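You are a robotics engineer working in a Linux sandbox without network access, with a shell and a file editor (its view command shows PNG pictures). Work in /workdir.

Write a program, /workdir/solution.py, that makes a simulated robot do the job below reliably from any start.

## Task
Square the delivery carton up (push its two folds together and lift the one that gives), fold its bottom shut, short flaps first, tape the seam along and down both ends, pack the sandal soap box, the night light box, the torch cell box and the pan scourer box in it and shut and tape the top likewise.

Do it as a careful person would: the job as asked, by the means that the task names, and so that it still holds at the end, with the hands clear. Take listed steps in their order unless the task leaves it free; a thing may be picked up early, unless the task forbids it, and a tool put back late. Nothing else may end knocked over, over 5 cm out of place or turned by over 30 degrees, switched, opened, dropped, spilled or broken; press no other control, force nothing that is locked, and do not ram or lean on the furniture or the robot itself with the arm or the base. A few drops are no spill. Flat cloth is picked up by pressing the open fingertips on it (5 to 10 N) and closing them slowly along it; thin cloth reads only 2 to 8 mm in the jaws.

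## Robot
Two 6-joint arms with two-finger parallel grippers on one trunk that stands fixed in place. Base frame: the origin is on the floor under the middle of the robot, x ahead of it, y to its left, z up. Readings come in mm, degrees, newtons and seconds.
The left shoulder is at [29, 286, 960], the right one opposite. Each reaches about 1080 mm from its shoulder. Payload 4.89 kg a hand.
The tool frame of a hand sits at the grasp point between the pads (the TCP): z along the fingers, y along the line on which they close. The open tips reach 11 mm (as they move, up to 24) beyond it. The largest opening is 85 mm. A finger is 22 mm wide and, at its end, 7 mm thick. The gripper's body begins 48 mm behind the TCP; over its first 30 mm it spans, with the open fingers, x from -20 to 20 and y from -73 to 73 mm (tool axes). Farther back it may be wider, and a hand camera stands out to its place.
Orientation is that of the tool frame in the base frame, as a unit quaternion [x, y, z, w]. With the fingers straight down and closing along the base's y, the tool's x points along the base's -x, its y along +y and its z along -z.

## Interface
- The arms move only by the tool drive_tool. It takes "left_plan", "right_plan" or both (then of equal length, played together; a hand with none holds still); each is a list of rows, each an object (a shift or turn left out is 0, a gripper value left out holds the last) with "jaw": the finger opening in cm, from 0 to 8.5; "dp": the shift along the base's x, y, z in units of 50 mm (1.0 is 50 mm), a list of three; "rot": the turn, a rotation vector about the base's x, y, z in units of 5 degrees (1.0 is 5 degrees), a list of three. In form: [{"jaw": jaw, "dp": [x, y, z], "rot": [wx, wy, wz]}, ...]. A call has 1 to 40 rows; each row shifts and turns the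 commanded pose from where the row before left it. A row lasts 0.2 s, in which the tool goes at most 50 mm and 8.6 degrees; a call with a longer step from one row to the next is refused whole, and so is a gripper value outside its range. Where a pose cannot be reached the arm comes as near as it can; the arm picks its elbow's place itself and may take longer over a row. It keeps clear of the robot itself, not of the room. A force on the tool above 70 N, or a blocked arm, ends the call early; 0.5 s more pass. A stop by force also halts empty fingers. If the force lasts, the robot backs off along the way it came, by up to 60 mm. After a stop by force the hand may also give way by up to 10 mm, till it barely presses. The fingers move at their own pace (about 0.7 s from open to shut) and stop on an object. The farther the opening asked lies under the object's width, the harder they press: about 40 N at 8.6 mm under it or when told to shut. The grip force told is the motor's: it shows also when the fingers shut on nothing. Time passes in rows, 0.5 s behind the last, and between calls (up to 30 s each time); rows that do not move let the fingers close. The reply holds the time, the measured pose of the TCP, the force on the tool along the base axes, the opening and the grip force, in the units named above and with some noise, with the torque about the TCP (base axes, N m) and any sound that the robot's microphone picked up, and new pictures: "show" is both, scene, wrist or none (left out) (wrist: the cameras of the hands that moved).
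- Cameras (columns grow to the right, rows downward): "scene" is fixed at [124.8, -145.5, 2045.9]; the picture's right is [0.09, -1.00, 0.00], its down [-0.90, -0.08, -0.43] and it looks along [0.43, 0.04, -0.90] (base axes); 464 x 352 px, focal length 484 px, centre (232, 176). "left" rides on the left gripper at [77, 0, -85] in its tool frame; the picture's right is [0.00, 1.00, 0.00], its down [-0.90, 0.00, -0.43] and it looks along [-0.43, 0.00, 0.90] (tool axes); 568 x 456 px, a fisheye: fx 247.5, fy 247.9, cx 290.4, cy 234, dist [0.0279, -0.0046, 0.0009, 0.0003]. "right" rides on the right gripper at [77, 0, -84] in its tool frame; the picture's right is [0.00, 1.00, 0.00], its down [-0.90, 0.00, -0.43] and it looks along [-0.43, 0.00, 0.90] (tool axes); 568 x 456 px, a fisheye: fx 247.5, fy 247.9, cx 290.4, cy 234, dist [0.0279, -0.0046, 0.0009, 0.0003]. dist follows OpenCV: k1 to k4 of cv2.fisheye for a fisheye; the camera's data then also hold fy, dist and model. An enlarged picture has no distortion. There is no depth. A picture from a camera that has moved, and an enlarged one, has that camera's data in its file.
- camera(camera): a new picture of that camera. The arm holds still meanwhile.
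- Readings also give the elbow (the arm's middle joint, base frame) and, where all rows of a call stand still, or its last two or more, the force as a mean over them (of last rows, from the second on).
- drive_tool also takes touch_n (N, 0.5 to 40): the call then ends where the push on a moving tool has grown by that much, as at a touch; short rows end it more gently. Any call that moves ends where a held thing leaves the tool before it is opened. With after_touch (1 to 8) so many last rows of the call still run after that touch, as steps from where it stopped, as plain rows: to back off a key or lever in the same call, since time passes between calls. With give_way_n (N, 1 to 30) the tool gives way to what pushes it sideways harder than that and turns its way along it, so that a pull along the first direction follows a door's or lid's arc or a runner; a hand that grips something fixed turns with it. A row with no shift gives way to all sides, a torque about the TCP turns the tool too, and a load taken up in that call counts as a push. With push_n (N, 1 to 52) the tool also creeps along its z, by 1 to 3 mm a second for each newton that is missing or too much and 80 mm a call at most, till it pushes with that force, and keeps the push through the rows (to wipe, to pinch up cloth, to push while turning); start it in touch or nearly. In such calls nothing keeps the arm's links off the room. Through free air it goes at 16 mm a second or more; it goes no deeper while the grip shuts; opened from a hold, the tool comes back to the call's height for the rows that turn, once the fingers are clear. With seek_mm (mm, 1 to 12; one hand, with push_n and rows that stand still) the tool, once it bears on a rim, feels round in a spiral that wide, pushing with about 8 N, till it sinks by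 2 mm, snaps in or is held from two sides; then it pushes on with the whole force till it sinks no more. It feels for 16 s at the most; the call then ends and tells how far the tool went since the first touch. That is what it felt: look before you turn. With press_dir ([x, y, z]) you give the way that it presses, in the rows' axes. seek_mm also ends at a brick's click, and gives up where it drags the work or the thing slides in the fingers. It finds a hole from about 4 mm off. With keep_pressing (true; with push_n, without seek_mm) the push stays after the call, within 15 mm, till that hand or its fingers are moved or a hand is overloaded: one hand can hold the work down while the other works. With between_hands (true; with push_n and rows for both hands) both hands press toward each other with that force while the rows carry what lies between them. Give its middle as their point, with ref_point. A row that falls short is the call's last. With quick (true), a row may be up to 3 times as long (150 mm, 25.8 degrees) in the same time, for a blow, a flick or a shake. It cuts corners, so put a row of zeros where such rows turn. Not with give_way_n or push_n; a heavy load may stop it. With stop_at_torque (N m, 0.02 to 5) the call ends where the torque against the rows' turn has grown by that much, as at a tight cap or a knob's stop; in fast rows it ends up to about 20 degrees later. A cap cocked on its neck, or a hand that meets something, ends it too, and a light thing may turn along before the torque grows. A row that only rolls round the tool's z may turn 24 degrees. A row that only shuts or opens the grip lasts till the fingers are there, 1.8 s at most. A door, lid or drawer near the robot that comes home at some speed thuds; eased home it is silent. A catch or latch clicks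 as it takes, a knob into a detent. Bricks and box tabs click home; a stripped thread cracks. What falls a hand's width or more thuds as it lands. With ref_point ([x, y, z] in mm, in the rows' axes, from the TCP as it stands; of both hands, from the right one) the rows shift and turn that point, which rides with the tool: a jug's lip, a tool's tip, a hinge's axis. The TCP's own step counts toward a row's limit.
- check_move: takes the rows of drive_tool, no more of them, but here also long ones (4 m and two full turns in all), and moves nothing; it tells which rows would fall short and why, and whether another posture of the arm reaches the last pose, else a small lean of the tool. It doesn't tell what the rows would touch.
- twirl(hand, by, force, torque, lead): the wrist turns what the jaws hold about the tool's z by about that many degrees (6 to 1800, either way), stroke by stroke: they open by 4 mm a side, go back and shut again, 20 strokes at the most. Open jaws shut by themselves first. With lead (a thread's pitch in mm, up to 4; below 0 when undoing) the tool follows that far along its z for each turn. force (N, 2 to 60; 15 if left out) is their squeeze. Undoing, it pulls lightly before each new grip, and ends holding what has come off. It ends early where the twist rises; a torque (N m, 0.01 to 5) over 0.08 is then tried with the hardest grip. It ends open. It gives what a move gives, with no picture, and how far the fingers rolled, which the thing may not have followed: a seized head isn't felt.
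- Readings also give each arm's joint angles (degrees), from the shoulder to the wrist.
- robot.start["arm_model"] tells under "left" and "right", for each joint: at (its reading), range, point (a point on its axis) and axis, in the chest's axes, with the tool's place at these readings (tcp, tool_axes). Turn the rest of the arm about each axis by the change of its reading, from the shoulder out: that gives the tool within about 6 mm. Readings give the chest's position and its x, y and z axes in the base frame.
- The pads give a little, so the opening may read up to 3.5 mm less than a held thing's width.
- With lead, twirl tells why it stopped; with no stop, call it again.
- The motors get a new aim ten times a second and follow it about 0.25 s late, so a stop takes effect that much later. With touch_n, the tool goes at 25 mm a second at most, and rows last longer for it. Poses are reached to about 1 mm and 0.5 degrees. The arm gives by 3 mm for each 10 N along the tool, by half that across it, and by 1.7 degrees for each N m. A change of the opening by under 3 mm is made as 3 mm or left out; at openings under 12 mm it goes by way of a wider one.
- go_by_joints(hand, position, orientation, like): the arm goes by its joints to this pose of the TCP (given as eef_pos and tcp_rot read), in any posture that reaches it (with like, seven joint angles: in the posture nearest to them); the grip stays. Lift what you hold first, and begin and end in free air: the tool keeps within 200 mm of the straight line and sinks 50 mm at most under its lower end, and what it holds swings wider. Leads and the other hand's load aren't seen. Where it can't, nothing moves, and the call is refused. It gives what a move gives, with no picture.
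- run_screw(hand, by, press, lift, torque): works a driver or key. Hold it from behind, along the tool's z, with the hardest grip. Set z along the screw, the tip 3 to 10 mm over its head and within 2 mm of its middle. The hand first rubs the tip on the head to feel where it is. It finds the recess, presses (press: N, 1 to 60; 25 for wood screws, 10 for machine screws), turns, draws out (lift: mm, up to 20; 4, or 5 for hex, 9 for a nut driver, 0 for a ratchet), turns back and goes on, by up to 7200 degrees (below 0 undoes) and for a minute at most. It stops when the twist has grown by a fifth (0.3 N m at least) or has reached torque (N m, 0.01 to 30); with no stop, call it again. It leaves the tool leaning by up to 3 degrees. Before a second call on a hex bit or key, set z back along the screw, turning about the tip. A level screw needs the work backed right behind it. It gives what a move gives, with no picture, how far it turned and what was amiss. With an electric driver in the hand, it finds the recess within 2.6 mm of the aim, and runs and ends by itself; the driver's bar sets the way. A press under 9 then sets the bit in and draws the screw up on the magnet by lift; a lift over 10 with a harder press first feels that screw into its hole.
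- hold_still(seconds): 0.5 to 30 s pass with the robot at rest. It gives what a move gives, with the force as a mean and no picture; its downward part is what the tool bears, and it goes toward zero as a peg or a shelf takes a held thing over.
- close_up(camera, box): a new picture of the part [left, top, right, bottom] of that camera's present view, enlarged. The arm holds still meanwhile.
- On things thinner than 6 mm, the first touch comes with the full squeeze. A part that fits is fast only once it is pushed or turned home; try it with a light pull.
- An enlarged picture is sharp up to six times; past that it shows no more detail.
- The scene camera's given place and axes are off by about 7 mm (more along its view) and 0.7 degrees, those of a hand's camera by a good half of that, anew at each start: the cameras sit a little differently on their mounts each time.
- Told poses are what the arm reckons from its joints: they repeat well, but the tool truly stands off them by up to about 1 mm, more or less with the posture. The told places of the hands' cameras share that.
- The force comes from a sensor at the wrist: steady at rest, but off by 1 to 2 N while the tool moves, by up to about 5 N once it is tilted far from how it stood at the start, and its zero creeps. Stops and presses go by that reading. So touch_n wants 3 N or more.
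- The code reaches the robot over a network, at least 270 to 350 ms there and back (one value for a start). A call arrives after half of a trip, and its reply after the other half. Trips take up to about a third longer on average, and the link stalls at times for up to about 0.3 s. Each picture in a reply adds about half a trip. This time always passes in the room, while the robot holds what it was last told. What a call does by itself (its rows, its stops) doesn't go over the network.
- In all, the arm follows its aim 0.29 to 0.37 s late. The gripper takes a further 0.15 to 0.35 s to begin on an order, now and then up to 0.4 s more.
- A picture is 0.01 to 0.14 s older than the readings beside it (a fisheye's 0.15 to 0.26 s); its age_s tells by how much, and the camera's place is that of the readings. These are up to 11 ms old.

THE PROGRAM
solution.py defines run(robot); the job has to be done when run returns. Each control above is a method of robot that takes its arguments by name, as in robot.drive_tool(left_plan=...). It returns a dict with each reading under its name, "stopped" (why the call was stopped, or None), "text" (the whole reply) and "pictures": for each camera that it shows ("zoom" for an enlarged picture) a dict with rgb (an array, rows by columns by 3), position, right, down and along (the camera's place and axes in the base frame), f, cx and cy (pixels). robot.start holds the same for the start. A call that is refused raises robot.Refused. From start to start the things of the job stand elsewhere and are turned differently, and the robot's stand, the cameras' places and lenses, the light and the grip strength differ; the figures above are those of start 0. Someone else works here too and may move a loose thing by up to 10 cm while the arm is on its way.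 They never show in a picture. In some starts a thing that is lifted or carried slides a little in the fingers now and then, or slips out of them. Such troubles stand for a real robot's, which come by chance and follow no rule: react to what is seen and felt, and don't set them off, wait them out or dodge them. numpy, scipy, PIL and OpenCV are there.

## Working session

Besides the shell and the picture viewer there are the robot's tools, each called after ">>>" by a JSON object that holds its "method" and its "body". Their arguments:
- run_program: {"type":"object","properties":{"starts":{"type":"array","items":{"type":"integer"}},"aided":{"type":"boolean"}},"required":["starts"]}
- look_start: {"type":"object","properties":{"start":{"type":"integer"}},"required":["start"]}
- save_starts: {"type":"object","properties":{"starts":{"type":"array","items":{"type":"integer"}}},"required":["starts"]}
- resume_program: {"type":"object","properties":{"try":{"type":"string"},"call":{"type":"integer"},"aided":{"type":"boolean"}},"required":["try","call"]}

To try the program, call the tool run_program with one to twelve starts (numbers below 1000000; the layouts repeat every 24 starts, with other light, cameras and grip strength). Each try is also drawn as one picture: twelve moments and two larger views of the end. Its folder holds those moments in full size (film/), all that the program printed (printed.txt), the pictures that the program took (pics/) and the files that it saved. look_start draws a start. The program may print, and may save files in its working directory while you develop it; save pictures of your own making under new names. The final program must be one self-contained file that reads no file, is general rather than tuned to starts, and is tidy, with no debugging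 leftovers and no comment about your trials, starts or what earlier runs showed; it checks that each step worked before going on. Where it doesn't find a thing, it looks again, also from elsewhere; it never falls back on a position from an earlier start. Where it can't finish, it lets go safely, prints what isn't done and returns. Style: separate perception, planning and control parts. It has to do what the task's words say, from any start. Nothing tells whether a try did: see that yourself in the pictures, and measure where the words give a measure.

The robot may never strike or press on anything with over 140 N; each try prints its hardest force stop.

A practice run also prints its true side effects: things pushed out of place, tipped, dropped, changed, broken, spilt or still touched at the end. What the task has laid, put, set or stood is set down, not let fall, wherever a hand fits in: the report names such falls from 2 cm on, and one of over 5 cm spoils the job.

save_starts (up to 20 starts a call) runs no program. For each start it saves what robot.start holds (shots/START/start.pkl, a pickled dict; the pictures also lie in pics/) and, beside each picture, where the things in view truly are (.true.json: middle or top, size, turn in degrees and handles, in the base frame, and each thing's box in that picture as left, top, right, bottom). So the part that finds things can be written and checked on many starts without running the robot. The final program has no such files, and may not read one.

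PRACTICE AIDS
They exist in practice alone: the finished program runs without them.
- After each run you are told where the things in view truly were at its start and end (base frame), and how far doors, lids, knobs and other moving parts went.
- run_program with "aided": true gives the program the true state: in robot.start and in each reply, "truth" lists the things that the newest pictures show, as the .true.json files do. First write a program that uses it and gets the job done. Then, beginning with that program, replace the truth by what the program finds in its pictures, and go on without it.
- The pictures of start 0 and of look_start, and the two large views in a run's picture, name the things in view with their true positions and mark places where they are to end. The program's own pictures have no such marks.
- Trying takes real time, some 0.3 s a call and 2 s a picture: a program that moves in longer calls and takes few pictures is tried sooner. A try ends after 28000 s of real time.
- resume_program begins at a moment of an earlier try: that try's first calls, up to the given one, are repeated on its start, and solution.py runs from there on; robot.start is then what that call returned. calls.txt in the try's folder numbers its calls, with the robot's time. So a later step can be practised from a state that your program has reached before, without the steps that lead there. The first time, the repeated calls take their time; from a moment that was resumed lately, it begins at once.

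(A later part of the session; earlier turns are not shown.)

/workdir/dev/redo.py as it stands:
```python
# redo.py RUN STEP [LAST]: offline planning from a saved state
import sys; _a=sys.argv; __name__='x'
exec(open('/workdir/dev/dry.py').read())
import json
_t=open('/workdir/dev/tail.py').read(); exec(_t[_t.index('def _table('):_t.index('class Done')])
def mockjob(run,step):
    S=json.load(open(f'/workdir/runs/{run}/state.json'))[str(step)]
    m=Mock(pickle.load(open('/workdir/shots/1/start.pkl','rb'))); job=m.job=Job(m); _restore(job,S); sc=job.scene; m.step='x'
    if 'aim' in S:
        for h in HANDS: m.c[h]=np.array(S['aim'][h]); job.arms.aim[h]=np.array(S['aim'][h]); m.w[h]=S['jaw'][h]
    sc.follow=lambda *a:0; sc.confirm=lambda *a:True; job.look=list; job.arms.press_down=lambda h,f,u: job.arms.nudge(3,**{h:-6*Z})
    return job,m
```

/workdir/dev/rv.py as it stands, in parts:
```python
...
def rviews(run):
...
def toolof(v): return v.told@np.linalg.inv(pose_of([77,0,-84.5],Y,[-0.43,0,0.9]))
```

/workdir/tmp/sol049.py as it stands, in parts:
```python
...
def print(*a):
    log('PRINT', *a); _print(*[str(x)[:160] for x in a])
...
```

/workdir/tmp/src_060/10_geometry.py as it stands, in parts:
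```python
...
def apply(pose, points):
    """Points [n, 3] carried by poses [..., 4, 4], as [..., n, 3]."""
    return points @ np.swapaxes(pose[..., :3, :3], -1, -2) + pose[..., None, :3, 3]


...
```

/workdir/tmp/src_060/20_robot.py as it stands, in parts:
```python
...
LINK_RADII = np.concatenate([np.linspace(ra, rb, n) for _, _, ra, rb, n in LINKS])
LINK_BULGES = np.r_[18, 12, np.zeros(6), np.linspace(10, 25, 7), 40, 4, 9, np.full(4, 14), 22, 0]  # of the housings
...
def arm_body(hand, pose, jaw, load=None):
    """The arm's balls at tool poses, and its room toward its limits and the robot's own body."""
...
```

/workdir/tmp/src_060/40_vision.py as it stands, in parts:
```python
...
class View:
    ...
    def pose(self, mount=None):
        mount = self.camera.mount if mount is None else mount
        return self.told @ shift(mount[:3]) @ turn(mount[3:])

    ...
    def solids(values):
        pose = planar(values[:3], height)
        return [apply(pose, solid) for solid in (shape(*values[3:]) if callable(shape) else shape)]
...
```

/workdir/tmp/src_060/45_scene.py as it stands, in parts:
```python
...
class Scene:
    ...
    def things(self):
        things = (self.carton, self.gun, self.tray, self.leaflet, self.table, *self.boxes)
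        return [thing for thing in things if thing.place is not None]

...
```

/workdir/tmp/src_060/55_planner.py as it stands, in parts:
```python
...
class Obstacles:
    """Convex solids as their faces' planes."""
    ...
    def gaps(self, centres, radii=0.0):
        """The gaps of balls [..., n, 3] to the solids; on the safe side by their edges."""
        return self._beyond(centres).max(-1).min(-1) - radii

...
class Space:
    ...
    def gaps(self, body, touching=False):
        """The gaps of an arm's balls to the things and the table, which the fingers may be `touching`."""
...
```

```bash
cd /workdir && cat runs/060_start85/printed.txt | cut -c1-200; awk '/^== 6 /{p=1} p' runs/060_start85/log.txt | cut -c1-190 | grep -v " cam " | head -90
```

```text
Could not set the carton on its bottom: a hand met something beside the carton
Could not set the carton on its bottom: a hand met something beside the carton
Could not set the carton on its bottom: a hand met something beside the carton
Could not set the carton on its bottom: a hand met something beside the carton
Not done: set the carton on its bottom; open the top; pack the torch cell box; pack the sandal soap box; pack the night light box; pack the pan scourer box; fold the top 
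== 6 lay the carton on its side (call 183, t 578)
    place for carton [ 426.1 -265.1  -80. ]
  184 t612 travel:1760 r26 L[ 348.4 -181.4  977.9] F[ 1.1 -3.1  0.1] w70/0 R[ 603.5 -448.5  978.4] F[ 3.4  1.  -1.1] w70/0 
    locate carton [ 476.  -314.9  -46.2   90.    90.    91.    90.5] share 0.94 moved 0.3 spread [0.4 0.4 0.2 4.  4.  2.1 2. ] 
    confirm 0.27101355395508575 [ 476.  -315.   -46.2] [90.  90.  91.1 90.5]
    locate torch cell box [465.   82.6  -7. ] share 0.67 moved 39.8 spread [1.9 2.5 4. ] 
  187 t620 carry:2032 r7 L[ 369.5 -203.5  868.7] F[ 1.  -3.   0.1] w70/0 R[ 583.  -426.2  868.4] F[ 3.1  0.9 -1.4] w70/0 
  188 t622 carry:2035 r5 L[ 382.5 -217.6  868.9] F[ 1.2 -2.9 -0.6] w70/0 R[ 570.1 -412.7  868.4] F[ 2.9  1.2 -1. ] w70/0 
  189 t624 carry:2036 r7 L[ 384.5 -220.1  868.4] F[-10.    7.4   1.2] w72/4 R[ 567.7 -410.6  869.7] F[ 13.8 -10.2  -1.8] w72/4 
  190 t626 carry:2041 r8 L[ 391.  -172.9  892.9] F[-5.2 10.5 -1. ] w72/4 R[ 511.1 -408.5  894.3] F[  9.4 -13.2  -1.4] w72/4 
  191 t629 carry:2041 r6 L[ 403.7 -135.4  893.7] F[-0.4 13.  -1.8] w72/5 R[ 450.6 -395.4  894.6] F[  4.7 -16.6  -1.8] w72/5 
  192 t631 carry:2045 r4 L[ 403.8 -135.8  868.4] F[-0.8 11.7  1.8] w72/5 R[ 450.6 -396.3  869.2] F[  5.1 -16.1  -0.4] w72/4 
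  193 t632 carry:2046 r6 L[ 401.1 -125.4  868.1] F[ 2.6 -3.7 -1. ] w70/0 R[ 450.7 -405.7  867.7] F[ 1.   1.4 -1.5] w70/0 stopped in row 4 (left hand): the held thing left the tool; the comma
  194 t634 carry:2046 r3 L[ 399.3 -113.2  868. ] F[ 2.  -3.9 -0.7] w70/0 R[ 452.8 -417.   867.9] F[ 1.2  1.  -1.9] w70/0 
  195 t636 carry:2047 r5 L[393.9 -83.2 977.3] F[ 2.  -3.4 -1. ] w70/0 R[ 457.1 -446.8  977.5] F[ 1.3  1.3 -0.4] w70/0 
  196 t639 travel:1760 r10 L[ 371.4 -210.3 1114.7] F[ 1.  -2.2  0.1] w85/0 R[ 415.  -384.3 1097.1] F[-0.3  0.   0.1] w85/0 
    locate carton [ 426.2 -265.6  -80.3   90.    90.    91.1   92.2] share 0.88 moved 0.9 spread [0.3 0.4 0.2 4.  4.  8.  7.5] 
    place for carton [ 426.2 -265.6  -90. ]
  199 t661 travel:1760 r26 L[400.8 -84.4 982.3] F[ 2.8 -2.3 -2.3] w70/0 R[ 459.6 -446.9  976.7] F[ 5.1  2.4 -1.3] w70/0 
    locate carton [ 426.9 -265.   -80.    90.    90.    95.5   93.8] share 0.92 moved 1.3 spread [0.3 0.4 0.2 4.  4.  7.6 7.4] 
    confirm 1.3379825936289258 [ 426.5 -265.3  -80.2] [90.  90.  95.9 95.4]
    locate tape gun [ 351.6 -628.8   17.2] share 0.17 moved 5.4 spread [1.8 1.1 0.9] 
    locate torch cell box [473.1  96.4  -6.9] share 0.70 moved 53.3 spread [3.3 4.1 7.8] 
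    locate sandal soap box [478.   70.6  -7. ] share 0.45 moved 132.3 spread [4.4 3.9 9. ] 
    locate night light box [490.5 139.4 163.2] share 0.30 moved 19.3 spread [ 3.7 11.2 11. ] 
  202 t669 carry:2032 r7 L[ 405.5 -114.5  871.4] F[ 2.9 -2.  -2. ] w70/0 R[ 454.6 -417.5  867.3] F[ 5.8  2.  -1. ] w70/0 
  203 t671 carry:2035 r5 L[ 408.4 -133.   871.1] F[ 2.9 -1.7 -2.1] w70/0 R[ 451.2 -398.5  867.6] F[ 5.5  2.2 -2. ] w70/0 
  204 t674 carry:2036 r7 L[ 410.6 -136.8  871. ] F[-0.6 17.  -0.5] w71/3 R[ 451.7 -396.4  867.5] F[  8.6 -16.7  -0.6] w72/5 
  205 t679 carry:2041 r22 L[ 415.5 -136.2  921.9] F[ 0.4 14.9 -1.6] w71/2 R[ 439.3 -398.2  918.3] F[  4.3 -15.5  -2.2] w72/5 
  206 t684 carry:2041 r18 L[ 421.  -135.9  920.4] F[ 1.5 16.6 -0.1] w71/3 R[ 425.2 -398.7  918.3] F[ -0.9 -18.4  -1.6] w72/6 
  207 t687 carry:2045 r13 L[ 420.9 -136.5  823.5] F[ 1.  14.8  1.4] w71/3 R[ 425.5 -399.4  821.2] F[ -0.4 -17.2  -1.6] w72/5 
  208 t689 carry:2046 r6 L[ 420.4 -124.4  822.6] F[ 0.3 -3.1  0. ] w70/0 R[ 425.5 -409.8  819.7] F[-0.1  1.  -1.4] w70/0 stopped in row 5 (left hand): the held thing left the tool; the comma
  209 t690 carry:2046 r3 L[ 421.  -112.1  822.7] F[ 0.7 -3.4 -0.2] w70/0 R[ 425.3 -420.2  819.1] F[ 0.4  0.6 -1.2] w70/0 
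  210 t692 carry:2047 r5 L[420.2 -82.3 932.1] F[ 0.7 -3.2 -0.5] w70/0 R[ 425.  -449.3  929.4] F[-0.2  1.2 -1.7] w70/0 
  211 t696 travel:1760 r14 L[ 307.5 -220.3 1019.6] F[ 0.9 -2.   0.1] w85/0 R[ 416.7 -419.2 1019.7] F[-1.   0.2  0. ] w85/0 
    locate carton [ 426.  -266.4  -89.7] share 0.86 moved 1.3 spread [0.3 0.4 0.2] 
    locate torch cell box [505.9  72.4 -12.4] share 0.46 moved 46.9 spread [2.5 2.9 5. ] 
    locate pan scourer box [467.2 -31.5 166.3] share 0.32 moved 3.6 spread [1.2 1.2 1.9] 
== 7 set the carton on its bottom (call 213, t 696)
    place for carton [ 476.  -291.4  -50. ]
  214 t707 travel:1760 r29 L[432.3 -84.3 931.1] F[ 2.6 -0.4 -3. ] w70/0 R[ 428.7 -450.9  929.8] F[ 3.5  1.9 -1.9] w70/0 
    locate carton [ 427.7 -265.1  -89.9] share 0.89 moved 2.5 spread [0.3 0.5 0.3] 
    confirm 2.4736760393977013 [ 426.6 -266.2  -89.7] []
    locate tape gun [ 349.1 -627.6   16. ] share 0.07 moved 3.0 spread [ 8.9 16.4  7.5] 
    locate tray [484.8  85.8 169.3] share 0.17 moved 2.9 spread [2.2 1.  1. ] 
    locate torch cell box [470.5  43.8  -8.7] share 0.00 moved 0.0 spread [25. 25. 12.] 
    locate sandal soap box [506.  301.7 -27. ] share 0.80 moved 108.6 spread [4.2 5.8 9.5] 
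    locate night light box [493.9 121.8 166.9] share 0.00 moved 0.0 spread [25. 25. 12.] 
    locate pan scourer box [466.5 -28.7 166.4] share 0.26 moved 5.0 spread [1.  0.8 1.6] 
  217 t715 carry:2032 r7 L[ 433.8 -111.5  828.4] F[ 3.3 -1.6 -1.4] w70/0 R[ 428.3 -421.3  824.4] F[ 2.5  1.9 -2. ] w70/0 stopped in row 6 (left hand): the force on the tool changed by as muc
PRINT Could not set the carton on its bottom: a hand met something beside the carton
  218 t717 note_fall:1745 r0 L[ 433.6 -111.4  828.5] F[ 3.  -1.  -1.4] w70/0 R[ 428.4 -421.4  824.5] F[ 2.8  2.  -2.3] w70/0 
  219 t719 back_off:1874 r4 L[ 433.3 -111.3  848.1] F[ 2.7 -0.4 -3.3] w70/0 R[ 428.8 -421.5  844.1] F[ 3.1  1.7 -2. ] w70/0 
  220 t722 back_off:1874 r5 L[ 433.9 -111.3  887.3] F[ 2.8 -0.8 -3.7] w70/0 R[ 428.2 -421.4  883.4] F[ 3.1  1.5 -2.3] w70/0 
  221 t726 back_off:1874 r6 L[ 433.8 -111.3  947.8] F[ 2.7 -0.6 -3.4] w70/0 R[ 428.6 -421.5  943.7] F[ 3.7  1.6 -1.7] w70/0 
== 7 set the carton on its bottom (call 221, t 726)
    place for carton [ 476.6 -291.2  -50. ]
  222 t730 travel:1760 r3 L[433.  -83.7 931. ] F[ 2.7 -0.9 -2.8] w70/0 R[ 429.2 -450.7  929.6] F[ 3.9  1.6 -1.7] w70/0 
    locate carton [ 427.5 -265.3  -89.8] share 0.90 moved 1.5 spread [0.3 0.5 0.3] 
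    confirm 1.4570411983291014 [ 426.8 -266.2  -89.7] []
    locate tape gun [ 348.9 -627.2   15.7] share 0.07 moved 3.5 spread [ 8.8 16.3  7.5] 
    locate tray [484.2  85.9 169.4] share 0.10 moved 2.7 spread [2.4 1.4 1.1] 
    locate torch cell box [470.5  43.8  -8.7] share 0.00 moved 0.0 spread [25. 25. 12.] 
    locate sandal soap box [507.8 302.7 -19.3] share 0.90 moved 106.8 spread [3.8 5.4 8.4] 
    locate night light box [493.9 121.8 166.9] share 0.00 moved 0.0 spread [25. 25. 12.] 
    locate pan scourer box [465.2 -30.1 168.7] share 0.25 moved 4.0 spread [0.9 0.8 1.7] 
  225 t738 carry:2032 r7 L[ 434.5 -112.   828.4] F[ 3.  -1.6 -1.6] w70/0 R[ 428.  -421.5  824.2] F[ 3.5  1.3 -1.8] w70/0 stopped in row 6 (left hand): the force on the tool changed by as muc
PRINT Could not set the carton on its bottom: a hand met something beside the carton
  226 t740 note_fall:1745 r0 L[ 434.3 -111.8  828.5] F[ 3.  -1.  -1.5] w70/0 R[ 428.  -421.5  824.4] F[ 3.7  1.5 -1.8] w70/0 
  227 t742 back_off:1874 r4 L[ 433.8 -111.7  847.6] F[ 3.1 -0.8 -3.7] w70/0 R[ 428.3 -421.3  845.1] F[ 2.8  1.8 -1.9] w70/0 
  228 t745 back_off:1874 r5 L[ 433.7 -111.7  887.8] F[ 2.7 -0.9 -3.3] w70/0 R[ 427.9 -421.4  884.7] F[ 3.2  1.3 -1.7] w70/0 
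  229 t748 back_off:1874 r6 L[ 434.2 -111.6  947.6] F[ 2.7 -0.9 -3.5] w70/0 R[ 428.1 -421.3  944.3] F[ 3.1  1.4 -2.1] w70/0 
== 7 set the carton on its bottom (call 229, t 748)
    place for carton [ 476.8 -291.2  -50. ]
  230 t752 travel:1760 r3 L[432.7 -83.8 930.8] F[ 2.7 -0.9 -3.2] w70/0 R[ 429.  -450.6  930.1] F[ 3.1  2.5 -1. ] w70/0 
    locate carton [ 427.6 -265.   -90. ] share 0.89 moved 1.8 spread [0.4 0.5 0.3] 
    confirm 1.799226568611857 [ 426.9 -266.   -89.8] []
    locate tape gun [ 348.4 -627.    15.6] share 0.07 moved 3.6 spread [ 8.8 16.4  7.4] 
    locate tray [484.7  86.  169.4] share 0.10 moved 3.1 spread [2.4 1.4 1.1] 
    locate torch cell box [470.5  43.8  -8.7] share 0.00 moved 0.0 spread [25. 25. 12.] 
    locate sandal soap box [507.8 299.2 -15.7] share 0.80 moved 101.9 spread [4.  5.4 8.6] 
    locate night light box [493.9 121.8 166.9] share 0.00 moved 0.0 spread [25. 25. 12.] 
    locate pan scourer box [465.1 -31.8 171.4] share 0.23 moved 3.5 spread [0.9 1.  2. ] 
  233 t761 carry:2032 r7 L[ 435.  -111.5  828.7] F[ 3.1 -0.5 -1.3] w70/0 R[ 428.7 -421.3  824.1] F[ 3.6  1.6 -1.8] w70/0 stopped in row 6 (left hand): the force on the tool changed by as muc
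PRINT Could not set the carton on its bottom: a hand met something beside the carton
  234 t763 note_fall:1745 r0 L[ 435.  -111.3  829.1] F[ 3.4 -1.1 -1.9] w70/0 R[ 428.6 -421.3  824.3] F[ 3.5  1.9 -2.1] w70/0 
  235 t765 back_off:1874 r4 L[ 435.  -111.2  848.8] F[ 2.7 -0.6 -3.9] w70/0 R[ 428.7 -421.4  843.8] F[ 3.1  1.6 -1.9] w70/0 
  236 t768 back_off:1874 r5 L[ 435.1 -111.2  888.2] F[ 2.7 -0.6 -3.9] w70/0 R[ 428.5 -421.4  883.8] F[ 3.3  1.9 -1.9] w70/0 
  237 t772 back_off:1874 r6 L[ 435.2 -111.2  948.4] F[ 2.7 -0.7 -3.8] w70/0 R[ 428.6 -421.5  943.5] F[ 3.6  2.  -1.3] w70/0 
== 7 set the carton on its bottom (call 237, t 772)
```

```bash
cd /workdir && ls runs/060_start85/film; python3 - <<'E'
import cv2,glob
f=sorted(glob.glob('/workdir/runs/060_start85/film/*'))
print(cv2.imread(f[0]).shape)
E
grep -n "def carry\b" -A48 src/70_job.py | head -120
```

```text
00_0s.png
01_33s.png
02_66s.png
03_89s.png
04_135s.png
05_194s.png
06_262s.png
07_331s.png
08_426s.png
09_501s.png
10_661s.png
11_801s.png
(400, 640, 3)
330:    def carry(self, turns, middle, solids, wishes, least=3, aside=0):
331-        """Clamp the carton between the hands, turn it and set it down at the best place for what follows.
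332-
333-        Of equally good places, that is the nearest to where it stands, shifted by `aside`.
334-        """
335-        arms, scene, carton = self.arms, self.scene, self.scene.carton
336-
337-        def options(target):
338-            return self.space(carton).paired(carrying_steps(self.middle, target, middle, turns), scene.pose(carton))
339-
340-        places = places_near(carton.place + aside, 250, 25, WORK_YAWS)
341-        wishes = [steps + landing_steps(middle, turns) for steps in wishes]
342-        place = self.find_place(carton, places, solids, wishes, 25, options, least)
343-        plan = self.approach(carton, lambda: options(scene.way_to(carton, place)))
344-
345-        def squeeze():
346-            return (arms.force("right") - arms.force("left") - unloaded) @ unit(difference(*arms.aim.values())[0]) / 2
347-
348-        if arms.move({hand: poses[:1] for hand, poses in plan.phases["near"].items()}, touch=12, settle=2):
349-            raise Failed("a hand met something beside the carton")
350-        unloaded = arms.force("right") - arms.force("left")
351-        arms.move(plan.phases["near"], 6)
352-        arms.move(plan.phases["squeeze"], 2, settle=2)
353-        if squeeze() < 8:
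354-            arms.move({hand: poses[::-1] for hand, poses in plan.phases["near"].items()}, 8)
355-            raise Failed("the hands have no hold on the carton")
356-        for half in (slice(7), slice(7, None)):
357-            arms.move({hand: poses[half] for hand, poses in plan.phases["carry"].items()}, 14)
358-            if squeeze() < 4:
359-                raise Failed("the carton has slipped from the hands")
360-            carton.place, carton.views, self.middle = place, [], middle  # past halfway, it would land like that if it fell
361-        arms.move(plan.phases["lower"], 8)
362-        arms.move(plan.phases["release"], 5)
363-        arms.move(plan.phases["leave"])
364-
365-    def stand_up(self):
366-        folding, taping = folding_steps(RIM_ON_FLAPS), taping_steps(RIM_ON_FLAPS)
367-        self.turn_carton(1, ON_FLAPS, standing_shape(RIM_ON_FLAPS, 0, 0, 0, 0), [taping + folding, folding, []])
368-        self.expect_flaps(0, 0)
369-
370-    def lay_down(self):
371-        self.turn_carton(-1, LYING, lying_shape(1), [carrying_steps(LYING, np.eye(4), ON_BOTTOM, -1), []])
372-        self.scene.carton.become([("card", lying_shape(1))])
373-        self.inspect(self.scene.carton)
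374-
375-    def set_upright(self):
376-        if self.gun_home is not None:
377-            self.reserved["home"] = self.gun_home
378-        packing = [splaying_options(RIM_ON_BOTTOM)] + self.packing_steps(self.scene.boxes) + folding_steps(RIM_ON_BOTTOM)
```

```bash
cd /workdir && cat src/20_robot.py && cat src/55_planner.py
```

```text
# ======================================================================================
# The robot's model: joints, and balls that cover each arm (the left mirrors the right)
# ======================================================================================
SHOULDER = np.array([60.0, -420.0, 960.0])
SIDESTEP, UPPER_ARM, FOREARM, WRIST, TOOL = 134.0, 425.0, 392.0, 100.0, 242.0
JOINT_LOW = np.array([-120, -48, 12, -64, 12, -173])
JOINT_HIGH = np.array([120, 110, 158, 269, 145, 173])
MIRROR = {"left": np.array([1.0, -1.0, 1.0]), "right": np.ones(3)}


def tip_length(jaw):
    """How far the fingertips stand beyond the TCP."""
    return np.interp(jaw, [0, 20, 40, 52, 60, 70, 85], [24, 23.5, 21.7, 20, 18.5, 16, 11])


def inverse_kinematics(hand, pose):
    """Joint angles (elbow up) for poses, and the room left in reach and joint ranges, as mm."""
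    x, z, tcp = (pose[..., :3, k] * MIRROR[hand] for k in (0, 2, 3))
    wrist = tcp - TOOL * z - SHOULDER
    radius = np.hypot(wrist[..., 0], wrist[..., 1])
    q1 = np.degrees(np.arctan2(wrist[..., 1], wrist[..., 0]) - np.arcsin(np.minimum(SIDESTEP / radius, 1)))
    ahead, side = heading(q1), heading(q1 + 90)
    link = unit(np.cross(z, side))
    end = wrist - WRIST * link
    out, up = dot(end, ahead), end[..., 2]
    span = np.hypot(out, up)
    q3 = np.arccos(np.clip((span ** 2 - UPPER_ARM ** 2 - FOREARM ** 2) / (2 * UPPER_ARM * FOREARM), -1, 1))
    q2 = np.arctan2(out, up) - np.arctan2(FOREARM * np.sin(q3), UPPER_ARM + FOREARM * np.cos(q3))
    q4 = q2 + q3 - np.arctan2(-link[..., 2], dot(link, ahead))
    q5 = np.arccos(np.clip(dot(z, side), -1, 1))
    q6 = np.arctan2(dot(x, np.cross(link, z)), -dot(x, link))
    joints = np.concatenate([q1[..., None], np.degrees(np.stack([q2, q3, q4, q5, q6], -1))], -1)
    within = 4 * np.minimum(joints - JOINT_LOW, JOINT_HIGH - joints).min(-1)
    return joints, np.minimum.reduce([within, UPPER_ARM + FOREARM - 5 - span, radius - SIDESTEP - 15])


def forward_kinematics(hand, joints):
    """Tool poses for joint angles, and the points [..., 9, 3] between which the links run."""
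    q1, q2, q3, q4, q5, q6 = np.moveaxis(np.asarray(joints, float)[..., None], -2, 0)
    ahead, side = heading(q1[..., 0]), heading(q1[..., 0] + 90)
    elbow = SHOULDER + UPPER_ARM * (ahead * sind(q2) + Z * cosd(q2))
    end = elbow + FOREARM * (ahead * sind(q2 + q3) + Z * cosd(q2 + q3))
    link = ahead * cosd(q2 + q3 - q4) - Z * sind(q2 + q3 - q4)
    z = side * cosd(q5) + np.cross(side, link) * sind(q5)
    x = -link * cosd(q6) + np.cross(link, z) * sind(q6)
    wrist = end + SIDESTEP * side + WRIST * link
    points = [SHOULDER + 138 * side, elbow + 138 * side, elbow + 7 * side, end + 7 * side,
              end + SIDESTEP * side, end + SIDESTEP * side - 18 * link, wrist,
              0.96 * elbow + 0.04 * SHOULDER + 180 * side, SHOULDER + 175 * side]
    mirror = MIRROR[hand]
    return pose_of((wrist + TOOL * z) * mirror, x * mirror, z * mirror), np.stack(points, -2) * mirror


# A link runs between two points, has a radius at each and is covered by so many balls.
LINKS = [(8, 8, 58, 58, 1), (0, 1, 62, 60, 6), (7, 7, 58, 58, 1), (2, 3, 52, 42, 8), (3, 4, 52, 42, 3), (5, 6, 42, 42, 3)]
LINK_MIX = np.array([np.eye(9)[a] * (1 - t) + np.eye(9)[b] * t
                     for a, b, _, _, n in LINKS for t in np.linspace(0, 1, n)])
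LINK_RADII = np.concatenate([np.linspace(ra, rb, n) for _, _, ra, rb, n in LINKS])
LINK_BULGES = np.r_[18, 12, np.zeros(6), np.linspace(10, 25, 7), 40, 4, 9, np.full(4, 14), 22, 0]  # of the housings
ARM = slice(0, len(LINK_RADII) + 2)
FINGERS = slice(len(LINK_RADII) + 9, len(LINK_RADII) + 15)
PALM = np.array([(0, 0, -258, 41), (0, 0, -200, 41), (0, 0, -140, 40), (0, 0, -85, 28),  # with the wrist and the camera
                 (81, 0, -98, 19), (52, 0, -110, 14), (-37, 0, -100, 19)], float)
Body = namedtuple("Body", "centres radii joints room")


def hand_balls(jaw):
    """The hand with its fingers, as rows of x, y, z, radius in the tool frame."""
    balls = list(PALM)
    for depth, out, radius in ((-65, 42 + jaw / 7, 20), (-32, jaw / 2 + 15, 16), (-8, jaw / 2 + 5, 12),
                               (tip_length(jaw) - 10, jaw / 2 + 3, 11)):
        balls += [(0, out, depth, radius), (0, -out, depth, radius)]
    return np.array(balls, float)


def ball_gaps(a, b, part_a=slice(None), part_b=slice(None)):
    """The gaps between the balls of two bodies (or of parts of them)."""
    pa, pb = a.centres[..., part_a, :], b.centres[..., part_b, :]
    squared = dot(pa, pa)[..., None] + dot(pb, pb)[..., None, :] - 2 * pa @ np.swapaxes(pb, -1, -2)
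    return np.sqrt(np.maximum(squared, 0)) - a.radii[part_a, None] - b.radii[part_b]


def arms_gap(a, b, slack=0):
    """The room between two arms. The robot itself stops short of the other arm's links; `slack` is for the hands."""
    gaps = ball_gaps(a, b) - 17
    gaps[..., ARM.stop:, ARM.stop:] += 17 + slack
    return gaps.min((-1, -2))


def links_gap(hand, pose, block, half_size):
    """The room between an arm's links, at tool poses, and a block at poses of its own."""
    links = LINK_MIX @ forward_kinematics(hand, inverse_kinematics(hand, pose)[0])[1]
    outside = np.maximum(abs(apply(np.linalg.inv(block), links)) - half_size, 0)
    return (np.linalg.norm(outside, axis=-1) - LINK_RADII - LINK_BULGES[:len(LINK_RADII)]).min(-1)


def arm_body(hand, pose, jaw, load=None):
    """The arm's balls at tool poses, and its room toward its limits and the robot's own body."""
    joints, room = inverse_kinematics(hand, pose)
    local = hand_balls(jaw) if load is None else np.vstack([hand_balls(jaw), load])
    links = LINK_MIX @ forward_kinematics(hand, joints)[1]
    body = Body(np.concatenate([links, apply(pose, local[:, :3])], -2), np.r_[LINK_RADII, local[:, 3]], joints, None)
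    x, y, z = np.moveaxis(body.centres[..., 11:, :], -1, 0)
    plate = np.hypot(np.hypot(np.maximum(x - 185, 0), np.maximum(abs(y) - 540, 0)), np.maximum(z - 797, 0))
    column = np.hypot(np.hypot(x - SHOULDER[0], abs(y) + SHOULDER[1]), np.maximum(z - 965, 0)) - 88
    mast = np.hypot(x + 80, y) - 85
    trunk = (np.minimum.reduce([plate, column, mast]) - body.radii[11:]).min(-1)
    folded = ball_gaps(body, body, slice(1, 5), slice(17, None)).min((-1, -2)) - 22
    return body._replace(room=np.minimum.reduce([room, trunk, folded]))


# ======================================================================================
# Planning: clearances, the choice of manoeuvres and places, and routes through free air
# ======================================================================================
AMPLE, SCANT = 25.0, 8.0
DETOURS = np.array([(0, 0, 70), (0, 0, 160), (-130, 0, 50)])
Roadmap = namedtuple("Roadmap", "ends moves lengths remaining")
REST = {"left": pose_of([430, 330, 1180], -X, -Z), "right": pose_of([430, -560, 1180], -X, -Z)}


class Obstacles:
    """Convex solids as their faces' planes."""

    def __init__(self, solids):
        faces = [np.unique(ConvexHull(solid).equations.round(3), axis=0) for solid in solids]
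        most = max(map(len, faces), default=1)
        no_face = np.array([[0, 0, 0, -999]] * most)
        padded = [np.vstack([f, no_face[len(f):]]) for f in faces + [-no_face[:1]]]
        self.planes = np.array(padded, np.float32)

    def _beyond(self, centres):
        beyond = centres.astype(np.float32) @ self.planes[..., :3].reshape(-1, 3).T + self.planes[..., 3].ravel()
        return beyond.reshape(*centres.shape[:-1], *self.planes.shape[:2])

    def gaps(self, centres, radii=0.0):
        """The gaps of balls [..., n, 3] to the solids; on the safe side by their edges."""
        return self._beyond(centres).max(-1).min(-1) - radii

    def true_gaps(self, centres, radii):
        """The same without that reserve, where all solids are blocks."""
        return np.linalg.norm(np.maximum(self._beyond(centres), 0), axis=-1).min(-1) - radii

    def gap(self, centres, radii=0.0):
        return self.gaps(centres, radii).min(-1)


class Space:
    """The room as it is believed to be. `handled` may be touched by the hands; `absent` is not there."""

    def __init__(self, scene, handled=None, reserved=(), absent=()):
        def solids(things):
            return [apply(scene.pose(thing), solid) for thing in things for solid in thing.solids()]

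        def rooted(solid):
            return np.vstack([solid, solid[solid[:, 2] < scene.height + 1] - 2 * ROOT * Z])

        present = [thing for thing in scene.things() if thing not in absent]
        self.scene, self.idle = scene, {hand: arm_body(hand, REST[hand], 85) for hand in HANDS}
        self.handled = Obstacles(solids([thing for thing in present if thing is handled]))
        self.others = Obstacles(map(rooted, solids([thing for thing in present if thing is not handled]) + list(reserved)))

    def gaps(self, body, touching=False):
        """The gaps of an arm's balls to the things and the table, which the fingers may be `touching`."""
        radii = body.radii + np.pad(LINK_BULGES, (0, len(body.radii) - len(LINK_BULGES)))
        gaps = body.centres[..., 2] - radii - self.scene.height
        if touching:
            gaps[..., FINGERS.start:] = np.inf
        gaps[..., ARM] = np.minimum(gaps[..., ARM], self.handled.true_gaps(body.centres[..., ARM, :], radii[ARM]))
        return np.minimum(gaps, self.others.gaps(body.centres, radii))

    def margin(self, body, touching=False, snug=0):
        gaps = self.gaps(body, touching)
        gaps[..., FINGERS] += snug
        return np.minimum(body.room, gaps.min(-1))

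    def margins(self, manoeuvre, frames):
        """How much room a manoeuvre leaves when it is done in each of the frames [n, 4, 4]."""
        keys = {hand: [] for hand in manoeuvre.jaws}
        for phase, share in itertools.product(manoeuvre.phases.values(), (0, 0.35, 0.7, 1)):
            if share == 1 or max(map(len, phase.values())) > 3:
                for hand, poses in keys.items():
                    poses.append(phase[hand][round(share * (len(phase[hand]) - 1))] if hand in phase else poses[-1])
        bodies = [arm_body(hand, frames[:, None] @ np.array(poses), manoeuvre.jaws[hand], manoeuvre.loads.get(hand))
                  for hand, poses in keys.items()]
        margins = [self.margin(body, True, manoeuvre.snug).min(-1) for body in bodies]
        margins += [180 - abs(np.diff(body.joints, axis=-2)).max((-1, -2), initial=0) for body in bodies]
        idle = [self.idle[hand] for hand in HANDS if hand not in keys]
        margins.append(arms_gap(*bodies, *idle, manoeuvre.slack).min(-1))
        if manoeuvre.swept is not None:
            margins.append(self.others.gap(apply(frames, manoeuvre.swept)) + 10)
        for hand, poses in manoeuvre.phases.get("carry", {}).items():
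            way, half_size = manoeuvre.borne
            margins.append(links_gap(hand, frames[:, None] @ poses, frames[:, None] @ way, half_size).min(-1))
        return np.minimum.reduce(margins)

    def best(self, options, frame, now=None, whim=0):
        """The roomiest option, carried into the base frame, and its margin. Of equals, the one nearest to `now`.

        Options that leave up to `whim` less room get a chance too.
        """
        def effort(option):
            hover = option.phases["hover"]
            return sum(abs(inverse_kinematics(hand, frame @ hover[hand][0])[0] - inverse_kinematics(hand, now[hand])[0]).max()
                       for hand in hover) if now else 0

        margins = [self.margins(option, frame[None])[0] for option in options]
        merits = [min(margin, AMPLE) + min(margin, SCANT) - option.cost - 0.03 * effort(option) - k * min(0.15, 5 / len(options))
                  for k, (margin, option) in enumerate(zip(margins, options))]
        k = np.argmax(merits + np.random.default_rng(whim).uniform(0, whim, len(options)))
        phases = {name: {hand: frame @ poses for hand, poses in phase.items()} for name, phase in options[k].phases.items()}
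        return options[k]._replace(phases=phases), margins[k]

    def paired(self, steps, frame):
        """Two-handed options, made of the roomiest of each hand's."""
        tops = [sorted(options, key=lambda option: option.cost - min(self.margins(option, frame[None])[0], AMPLE))[:2]
                for options in steps]
        return [joined(*pair) for pair in itertools.product(*tops)]

    def room_for(self, steps, frame):
        margins = [[self.margins(option, frame[None])[0] for option in options] for options in steps]
        return min((max(of_step, default=-math.inf) for of_step in margins), default=math.inf)

    def ranked_places(self, places, solids, steps, gap):
        """Of `places`, listed by preference, those where a shape stands free and all steps can be done, best first.

        A step is a list of options. Yields places with their margins.
        """
        outline_points = np.vstack([np.vstack(solids)] + [(solid + np.roll(solid, k, 0)) / 2 for solid in solids for k in (1, 2, 4)])
        frames = planar(places, self.scene.height)
        footing = AMPLE + np.minimum(self.scene.room_on_table(apply(frames, np.vstack(solids))).min(-1) - 5, 0) / 2.5
        places, frames, footing = (values[footing > 0] for values in (places, frames, footing))
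        later = []
        for first in range(0, len(places), 150):
            chunk = slice(first, first + 150)
            margins = np.minimum(self.others.gap(apply(frames[chunk], outline_points)) - gap + AMPLE / 2, footing[chunk])
            for options in steps:
                reached = np.full(len(margins), -999.0)
                for option in options:
                    wanting = (margins > 0) & (reached < margins)
                    if wanting.any():
                        reached[wanting] = np.maximum(reached[wanting], self.margins(option, frames[chunk][wanting]))
                margins = np.minimum(margins, reached)
            yield from ((place, margin) for place, margin in zip(places[chunk], margins) if margin >= AMPLE)
            later += [(place, margin) for place, margin in zip(places[chunk], margins) if 0 < margin < AMPLE]
        yield from sorted(later, key=lambda entry: -entry[1])

    def route(self, starts, goals, jaws, loads, still):
        """Both hands' poses along a way, by the joints, from `starts` to `goals` that keeps clear of everything.

        The hands named in `still` make no detours.
        """
        random = np.random.default_rng(0)
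        for scattered, gap in ((0, 15), (5, 15), (12, 15), (12, 9), (12, 4)):
            detours = np.vstack([DETOURS, random.normal([-50, 0, 60], 110, (scattered, 3))])
            way = common_way(*(self._roadmap(hand, starts[hand], goals[hand], jaws[hand], loads.get(hand),
                                             None if hand in still else detours, gap) for hand in HANDS), gap)
            if way:
                return way
        raise Failed("there is no clear way for the arms")

    def _roadmap(self, hand, start, goal, jaw, load, detours, gap):
        """An arm's clear moves between stations; the first two stations are its start and its goal."""
        ends = arm_body(hand, np.array([start, goal]), jaw, load)
        stations = ends.joints
        if detours is not None:
            others = arm_body(hand, np.vstack([REST[hand][None], shift(detours) @ start, shift(detours) @ goal]), jaw, load)
            stations = np.vstack([stations, others.joints[self.margin(others) > 0]])
        first, second = np.triu_indices(len(stations))
        t = np.linspace(0, 1, 25)[:, None]
        poses = forward_kinematics(hand, (1 - t) * stations[first, None] + t * stations[second, None])[0]
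        body = arm_body(hand, poses, jaw, load)
        wanted = wanted_gaps(gap, body.centres, ends.centres, self.margin(ends))
        clear = ((self.gaps(body) >= wanted).all(-1) & (body.room >= wanted.max(-1))).all(-1)
        travels = np.linalg.norm(np.diff(body.centres, axis=1), axis=-1).max(-1).sum(-1)
        moves, lengths = {}, np.full((len(stations),) * 2, np.inf)
        for k in np.flatnonzero(clear):
            for key, order in (((first[k], second[k]), 1), ((second[k], first[k]), -1)):
                moves[key], lengths[key] = (poses[k, ::order], body._replace(centres=body.centres[k, ::order])), travels[k]
        remaining = lengths[:, 1]
        for _ in stations:
            remaining = (lengths + remaining).min(-1)
        return Roadmap(ends, moves, lengths, remaining)


def wanted_gaps(gap, centres, end_centres, end_gaps):
    """The gaps that balls [..., n, 3] should keep along a way. Near its two ends they may be as small as the least there."""
    away = np.linalg.norm(centres[..., None, :, :] - end_centres, axis=-1)
    return np.minimum(gap, (end_gaps[:, None] - 4 + 0.08 * away).min(-2))


def common_way(left, right, gap):
    """The shortest way through both arms' roadmaps on which they keep clear of each other, or None."""
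    end_centres, end_gaps = np.hstack([left.ends.centres, right.ends.centres]), arms_gap(left.ends, right.ends)
    queue, reached = [(0, 0, ((0, 0), (0, 0)))], set()
    for _ in range(6000):
        if not queue:
            break
        _, cost, way = heapq.heappop(queue)
        (i, j), (k, m) = way[-2:]
        if (k, m) in reached:
            continue
        a, b = left.moves[i, k][1], right.moves[j, m][1]
        if (arms_gap(a, b) < wanted_gaps(gap, np.hstack([a.centres, b.centres]), end_centres, end_gaps).max(-1)).any():
            continue
        if (k, m) == (1, 1):
            return {hand: np.vstack([roadmap.moves[key][0] for key in zip(stations[1:], stations[2:])])
                    for hand, roadmap, stations in zip(HANDS, (left, right), zip(*way))}
        reached.add((k, m))
        costs = cost + 40 + left.lengths[k][:, None] + right.lengths[m]
        totals = costs + left.remaining[:, None] + right.remaining
        for station in map(tuple, np.argwhere(np.isfinite(totals)).tolist()):
            if station not in reached:
                heapq.heappush(queue, (totals[station], costs[station], way + (station,)))
    return None


def overhead_way(starts, goals):
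    """The direct way by the joints, for hands that are high above everything."""
    t = np.linspace(0, 1, 49)[:, None]
    return {hand: forward_kinematics(hand, (1 - t) * inverse_kinematics(hand, starts[hand])[0]
                                     + t * inverse_kinematics(hand, goals[hand])[0])[0] for hand in HANDS}


def places_near(place, reach, step, yaws, pivot=0.0):
    """Places about `place`, the nearest first. `pivot` is the shape's middle along its x."""
    steps = np.arange(-reach, reach + 1, step)
    offsets = grid(steps, steps, np.asarray(yaws) - place[2])
    offsets = offsets[np.argsort(np.linalg.norm(offsets * [1, 1, 2], axis=1), kind="stable")]
    return place + offsets + pivot * (heading(place[2]) - heading(place[2] + offsets[:, 2]))
```

```bash
cd /workdir && cat > tmp/a.py <<'E'
exec(open('/workdir/dev/rv.py').read())
run='060_start85'
V=rviews(run)
print(V.calls[-12:])
ims=[V[c].data['rgb'][...,::-1] for c in (215,216)]
f=[cv2.resize(cv2.imread(f'/workdir/runs/{run}/film/{n}'),(730,456)) for n in ('10_661s.png','11_801s.png')]
cv2.imwrite('/workdir/tmp/m.png',np.vstack([np.hstack([f[0],ims[0]]),np.hstack([f[1],ims[1]])]))
job,m=mockjob(run,7)
sc=job.scene
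for t in sc.things(): print(t.name,t.place)
T=toolof(V[215]); print(T)
T[:3,3]=[433.8,-111.5,828.4]
b=arm_body('left',T,70)
print('joints',b.joints)
r=b.radii+np.pad(LINK_BULGES,(0,len(b.radii)-len(LINK_BULGES)))
for t in sc.things():
    g=Obstacles([apply(sc.pose(t),s) for s in t.solids()]).gaps(b.centres,r); print(t.name,g.argmin(),g.min().round(1),b.centres[g.argmin()],r[g.argmin()])
print(len(LINK_RADII))
print(np.c_[b.centres,r][19:])
E
python3 tmp/a.py; grep -n "def carrying_steps" -B3 -A50 src/50_manoeuvres.py
```

```text
[200, 201, 212, 213, 215, 216, 223, 224, 231, 232, 239, 240]
carton [ 426.  -266.4  -89.7]
tape gun [ 347.3 -628.7   16.6]
tray [482.7  84.3 169.1]
leaflet [ 738.2 -292.8  -90. ]
table [ 554.2 -324.8   -4. ]
torch cell box [470.5  43.8  -8.7]
sandal soap box [500.8 200.7  -7.4]
night light box [493.9 121.8 166.9]
pan scourer box [464.  -32.9 166.1]
[[ -0.5   0.3  -0.8 431.6]
 [  0.8   0.   -0.5 -84.3]
 [ -0.2  -0.9  -0.3 930.5]
 [  0.    0.    0.    1. ]]
joints [ 24.3  50.4  78.5  68.5  35.7 -75.9]
carton 36 27.1 [ 416.1 -114.8  862.4] 11.0
tape gun 28 366.1 [531.9 -89.6 863.9] 19.0
tray 31 20.1 [476.3 -94.4 790.6] 16.0
leaflet 21 44.0 [626.5  17.2 898.3] 56.0
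table 11 189.6 [ 474.6  225.1 1125.7] 65.21428571428572
torch cell box 26 50.7 [471.2   9.2 842.2] 19.0
sandal soap box 22 66.8 [639.2  25.7 902.9] 63.0
night light box 22 59.4 [639.2  25.7 902.9] 63.0
pan scourer box 29 -4.2 [503.2 -76.8 798.3] 20.0
22
[[ 573.2   41.2 1000.8   56. ]
 [ 599.8   29.2  949.5   56. ]
 [ 626.5   17.2  898.3   56. ]
 [ 639.2   25.7  902.9   63. ]
 [ 593.    -5.1  886.1   41. ]
 [ 545.3  -37.   868.8   40. ]
 [ 501.5  -66.3  852.9   28. ]
 [ 471.2    9.2  842.2   19. ]
 [ 495.3   -9.   850.9   14. ]
 [ 531.9  -89.6  863.9   19. ]
 [ 503.2  -76.8  798.3   20. ]
 [ 467.9  -77.1  896.1   20. ]
 [ 476.3  -94.4  790.6   16. ]
 [ 442.3  -94.6  884.7   16. ]
 [ 453.7 -107.1  793.1   12. ]
 [ 426.6 -107.3  868.3   12. ]
 [ 441.9 -114.6  790.9   11. ]
 [ 416.1 -114.8  862.4   11. ]]
135-            for hand in HANDS]
136-
137-
138:def carrying_steps(height, target, target_height, turns):
139-    """Each hand's options to lift the carton, give it quarter turns about its x and set it down at `target`."""
140-    lift = shift(Z * (175 if turns else height + 25))
141-    frames = np.array([blend(lift, target @ lift, t) @ turn(-90 * turns * t * X) for t in np.linspace(0, 1, 13)])
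142-    low, size = min(height, 126), np.array([114, 126, 78] if height == LYING else [114, 78, 126])
143-    swept = apply(frames, np.maximum(grid(*[(-1, -0.5, 0, 0.5, 1)] * 3) * size, [-999, -999, -low])).reshape(-1, 3)
144-
145-    def option(hand, stance, cost):
146-        phases = clamping(hand, stance, height)
147-        phases["carry"] = {hand: frames @ clamp(hand, stance, 107.5)}
148-        down = clamping(hand, np.add(stance, [0, 0, 90 * turns]), target_height - 1)
149-        for name, like in (("lower", "squeeze"), ("release", "near"), ("leave", "hover")):
150-            phases[name] = {hand: target @ down[like][hand][::-1]}
151-        return Manoeuvre(phases, {hand: 70}, swept=swept, borne=(frames, size), cost=cost)
152-
153-    upright = stances(0, [(1, 74)] * (turns == 0))  # for a carton that has been shoved almost out of reach
154-    return [[option(hand, stance, 20 * (stance in upright)) for stance in stances(turns) + upright] for hand in HANDS]
155-
156-
157-def joined(a, b):
158-    """Two hands' manoeuvres as one."""
159-    phases = {name: {**a.phases[name], **b.phases[name]} for name in a.phases}
160-    return a._replace(phases=phases, jaws={**a.jaws, **b.jaws}, cost=max(a.cost, b.cost))
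161-
162-
163-def on_flap(hinge, inward, angles, radius):
164-    """Points on a flap that is folded inward by `angles`, and the normals of its outer face."""
165-    return (hinge + radius * (Z * cosd(angles) + inward * sind(angles)), Z * sind(angles) - inward * cosd(angles))
166-
167-
168-def short_folding_options(rim, bend=153):
169-    """The short flaps are bent far in, so that they stay level when they spring back."""
170-    def push(side, angles):
171-        point, normal = on_flap(side * HALF_LENGTH * X + (rim - SHORT_DROP) * Z, -side * X, column(angles), 52)
172-        z = leaning(10, -side * X)
173-        across = abs(dot(normal, np.cross(Y, z)))[:, None]
174-        return fingertip(point + (CARD / 2 + 11 * across) * normal, z, side * X, 0)
175-
176-    return [Manoeuvre({"hover": both(lambda s: moved(push(s, 0), [35 * s, 0, 90])),
177-                       "ready": both(lambda s: moved(push(s, 0), [16 * s, 0, 40], [12 * s, 0, 0])),
178-                       "fold": both(push, np.arange(0, 111, 5)),
179-                       "bend": both(push, np.linspace(113, bend, 11)),
180-                       "leave": both(lambda s: np.vstack([push(s, np.linspace(145, 60, 9)), moved(push(s, 60), [25 * s, 0, 110])]))},
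181-                      dict(left=0, right=0))]
182-
183-
184-def long_folding_options(rim):
185-    """Both long flaps are pushed shut at once, so that the carton does not slide."""
186-    def push(side, flap, angles):
187-        angles = column(angles)
188-        radius = np.interp(angles, [0, 60], [58, 52])
```

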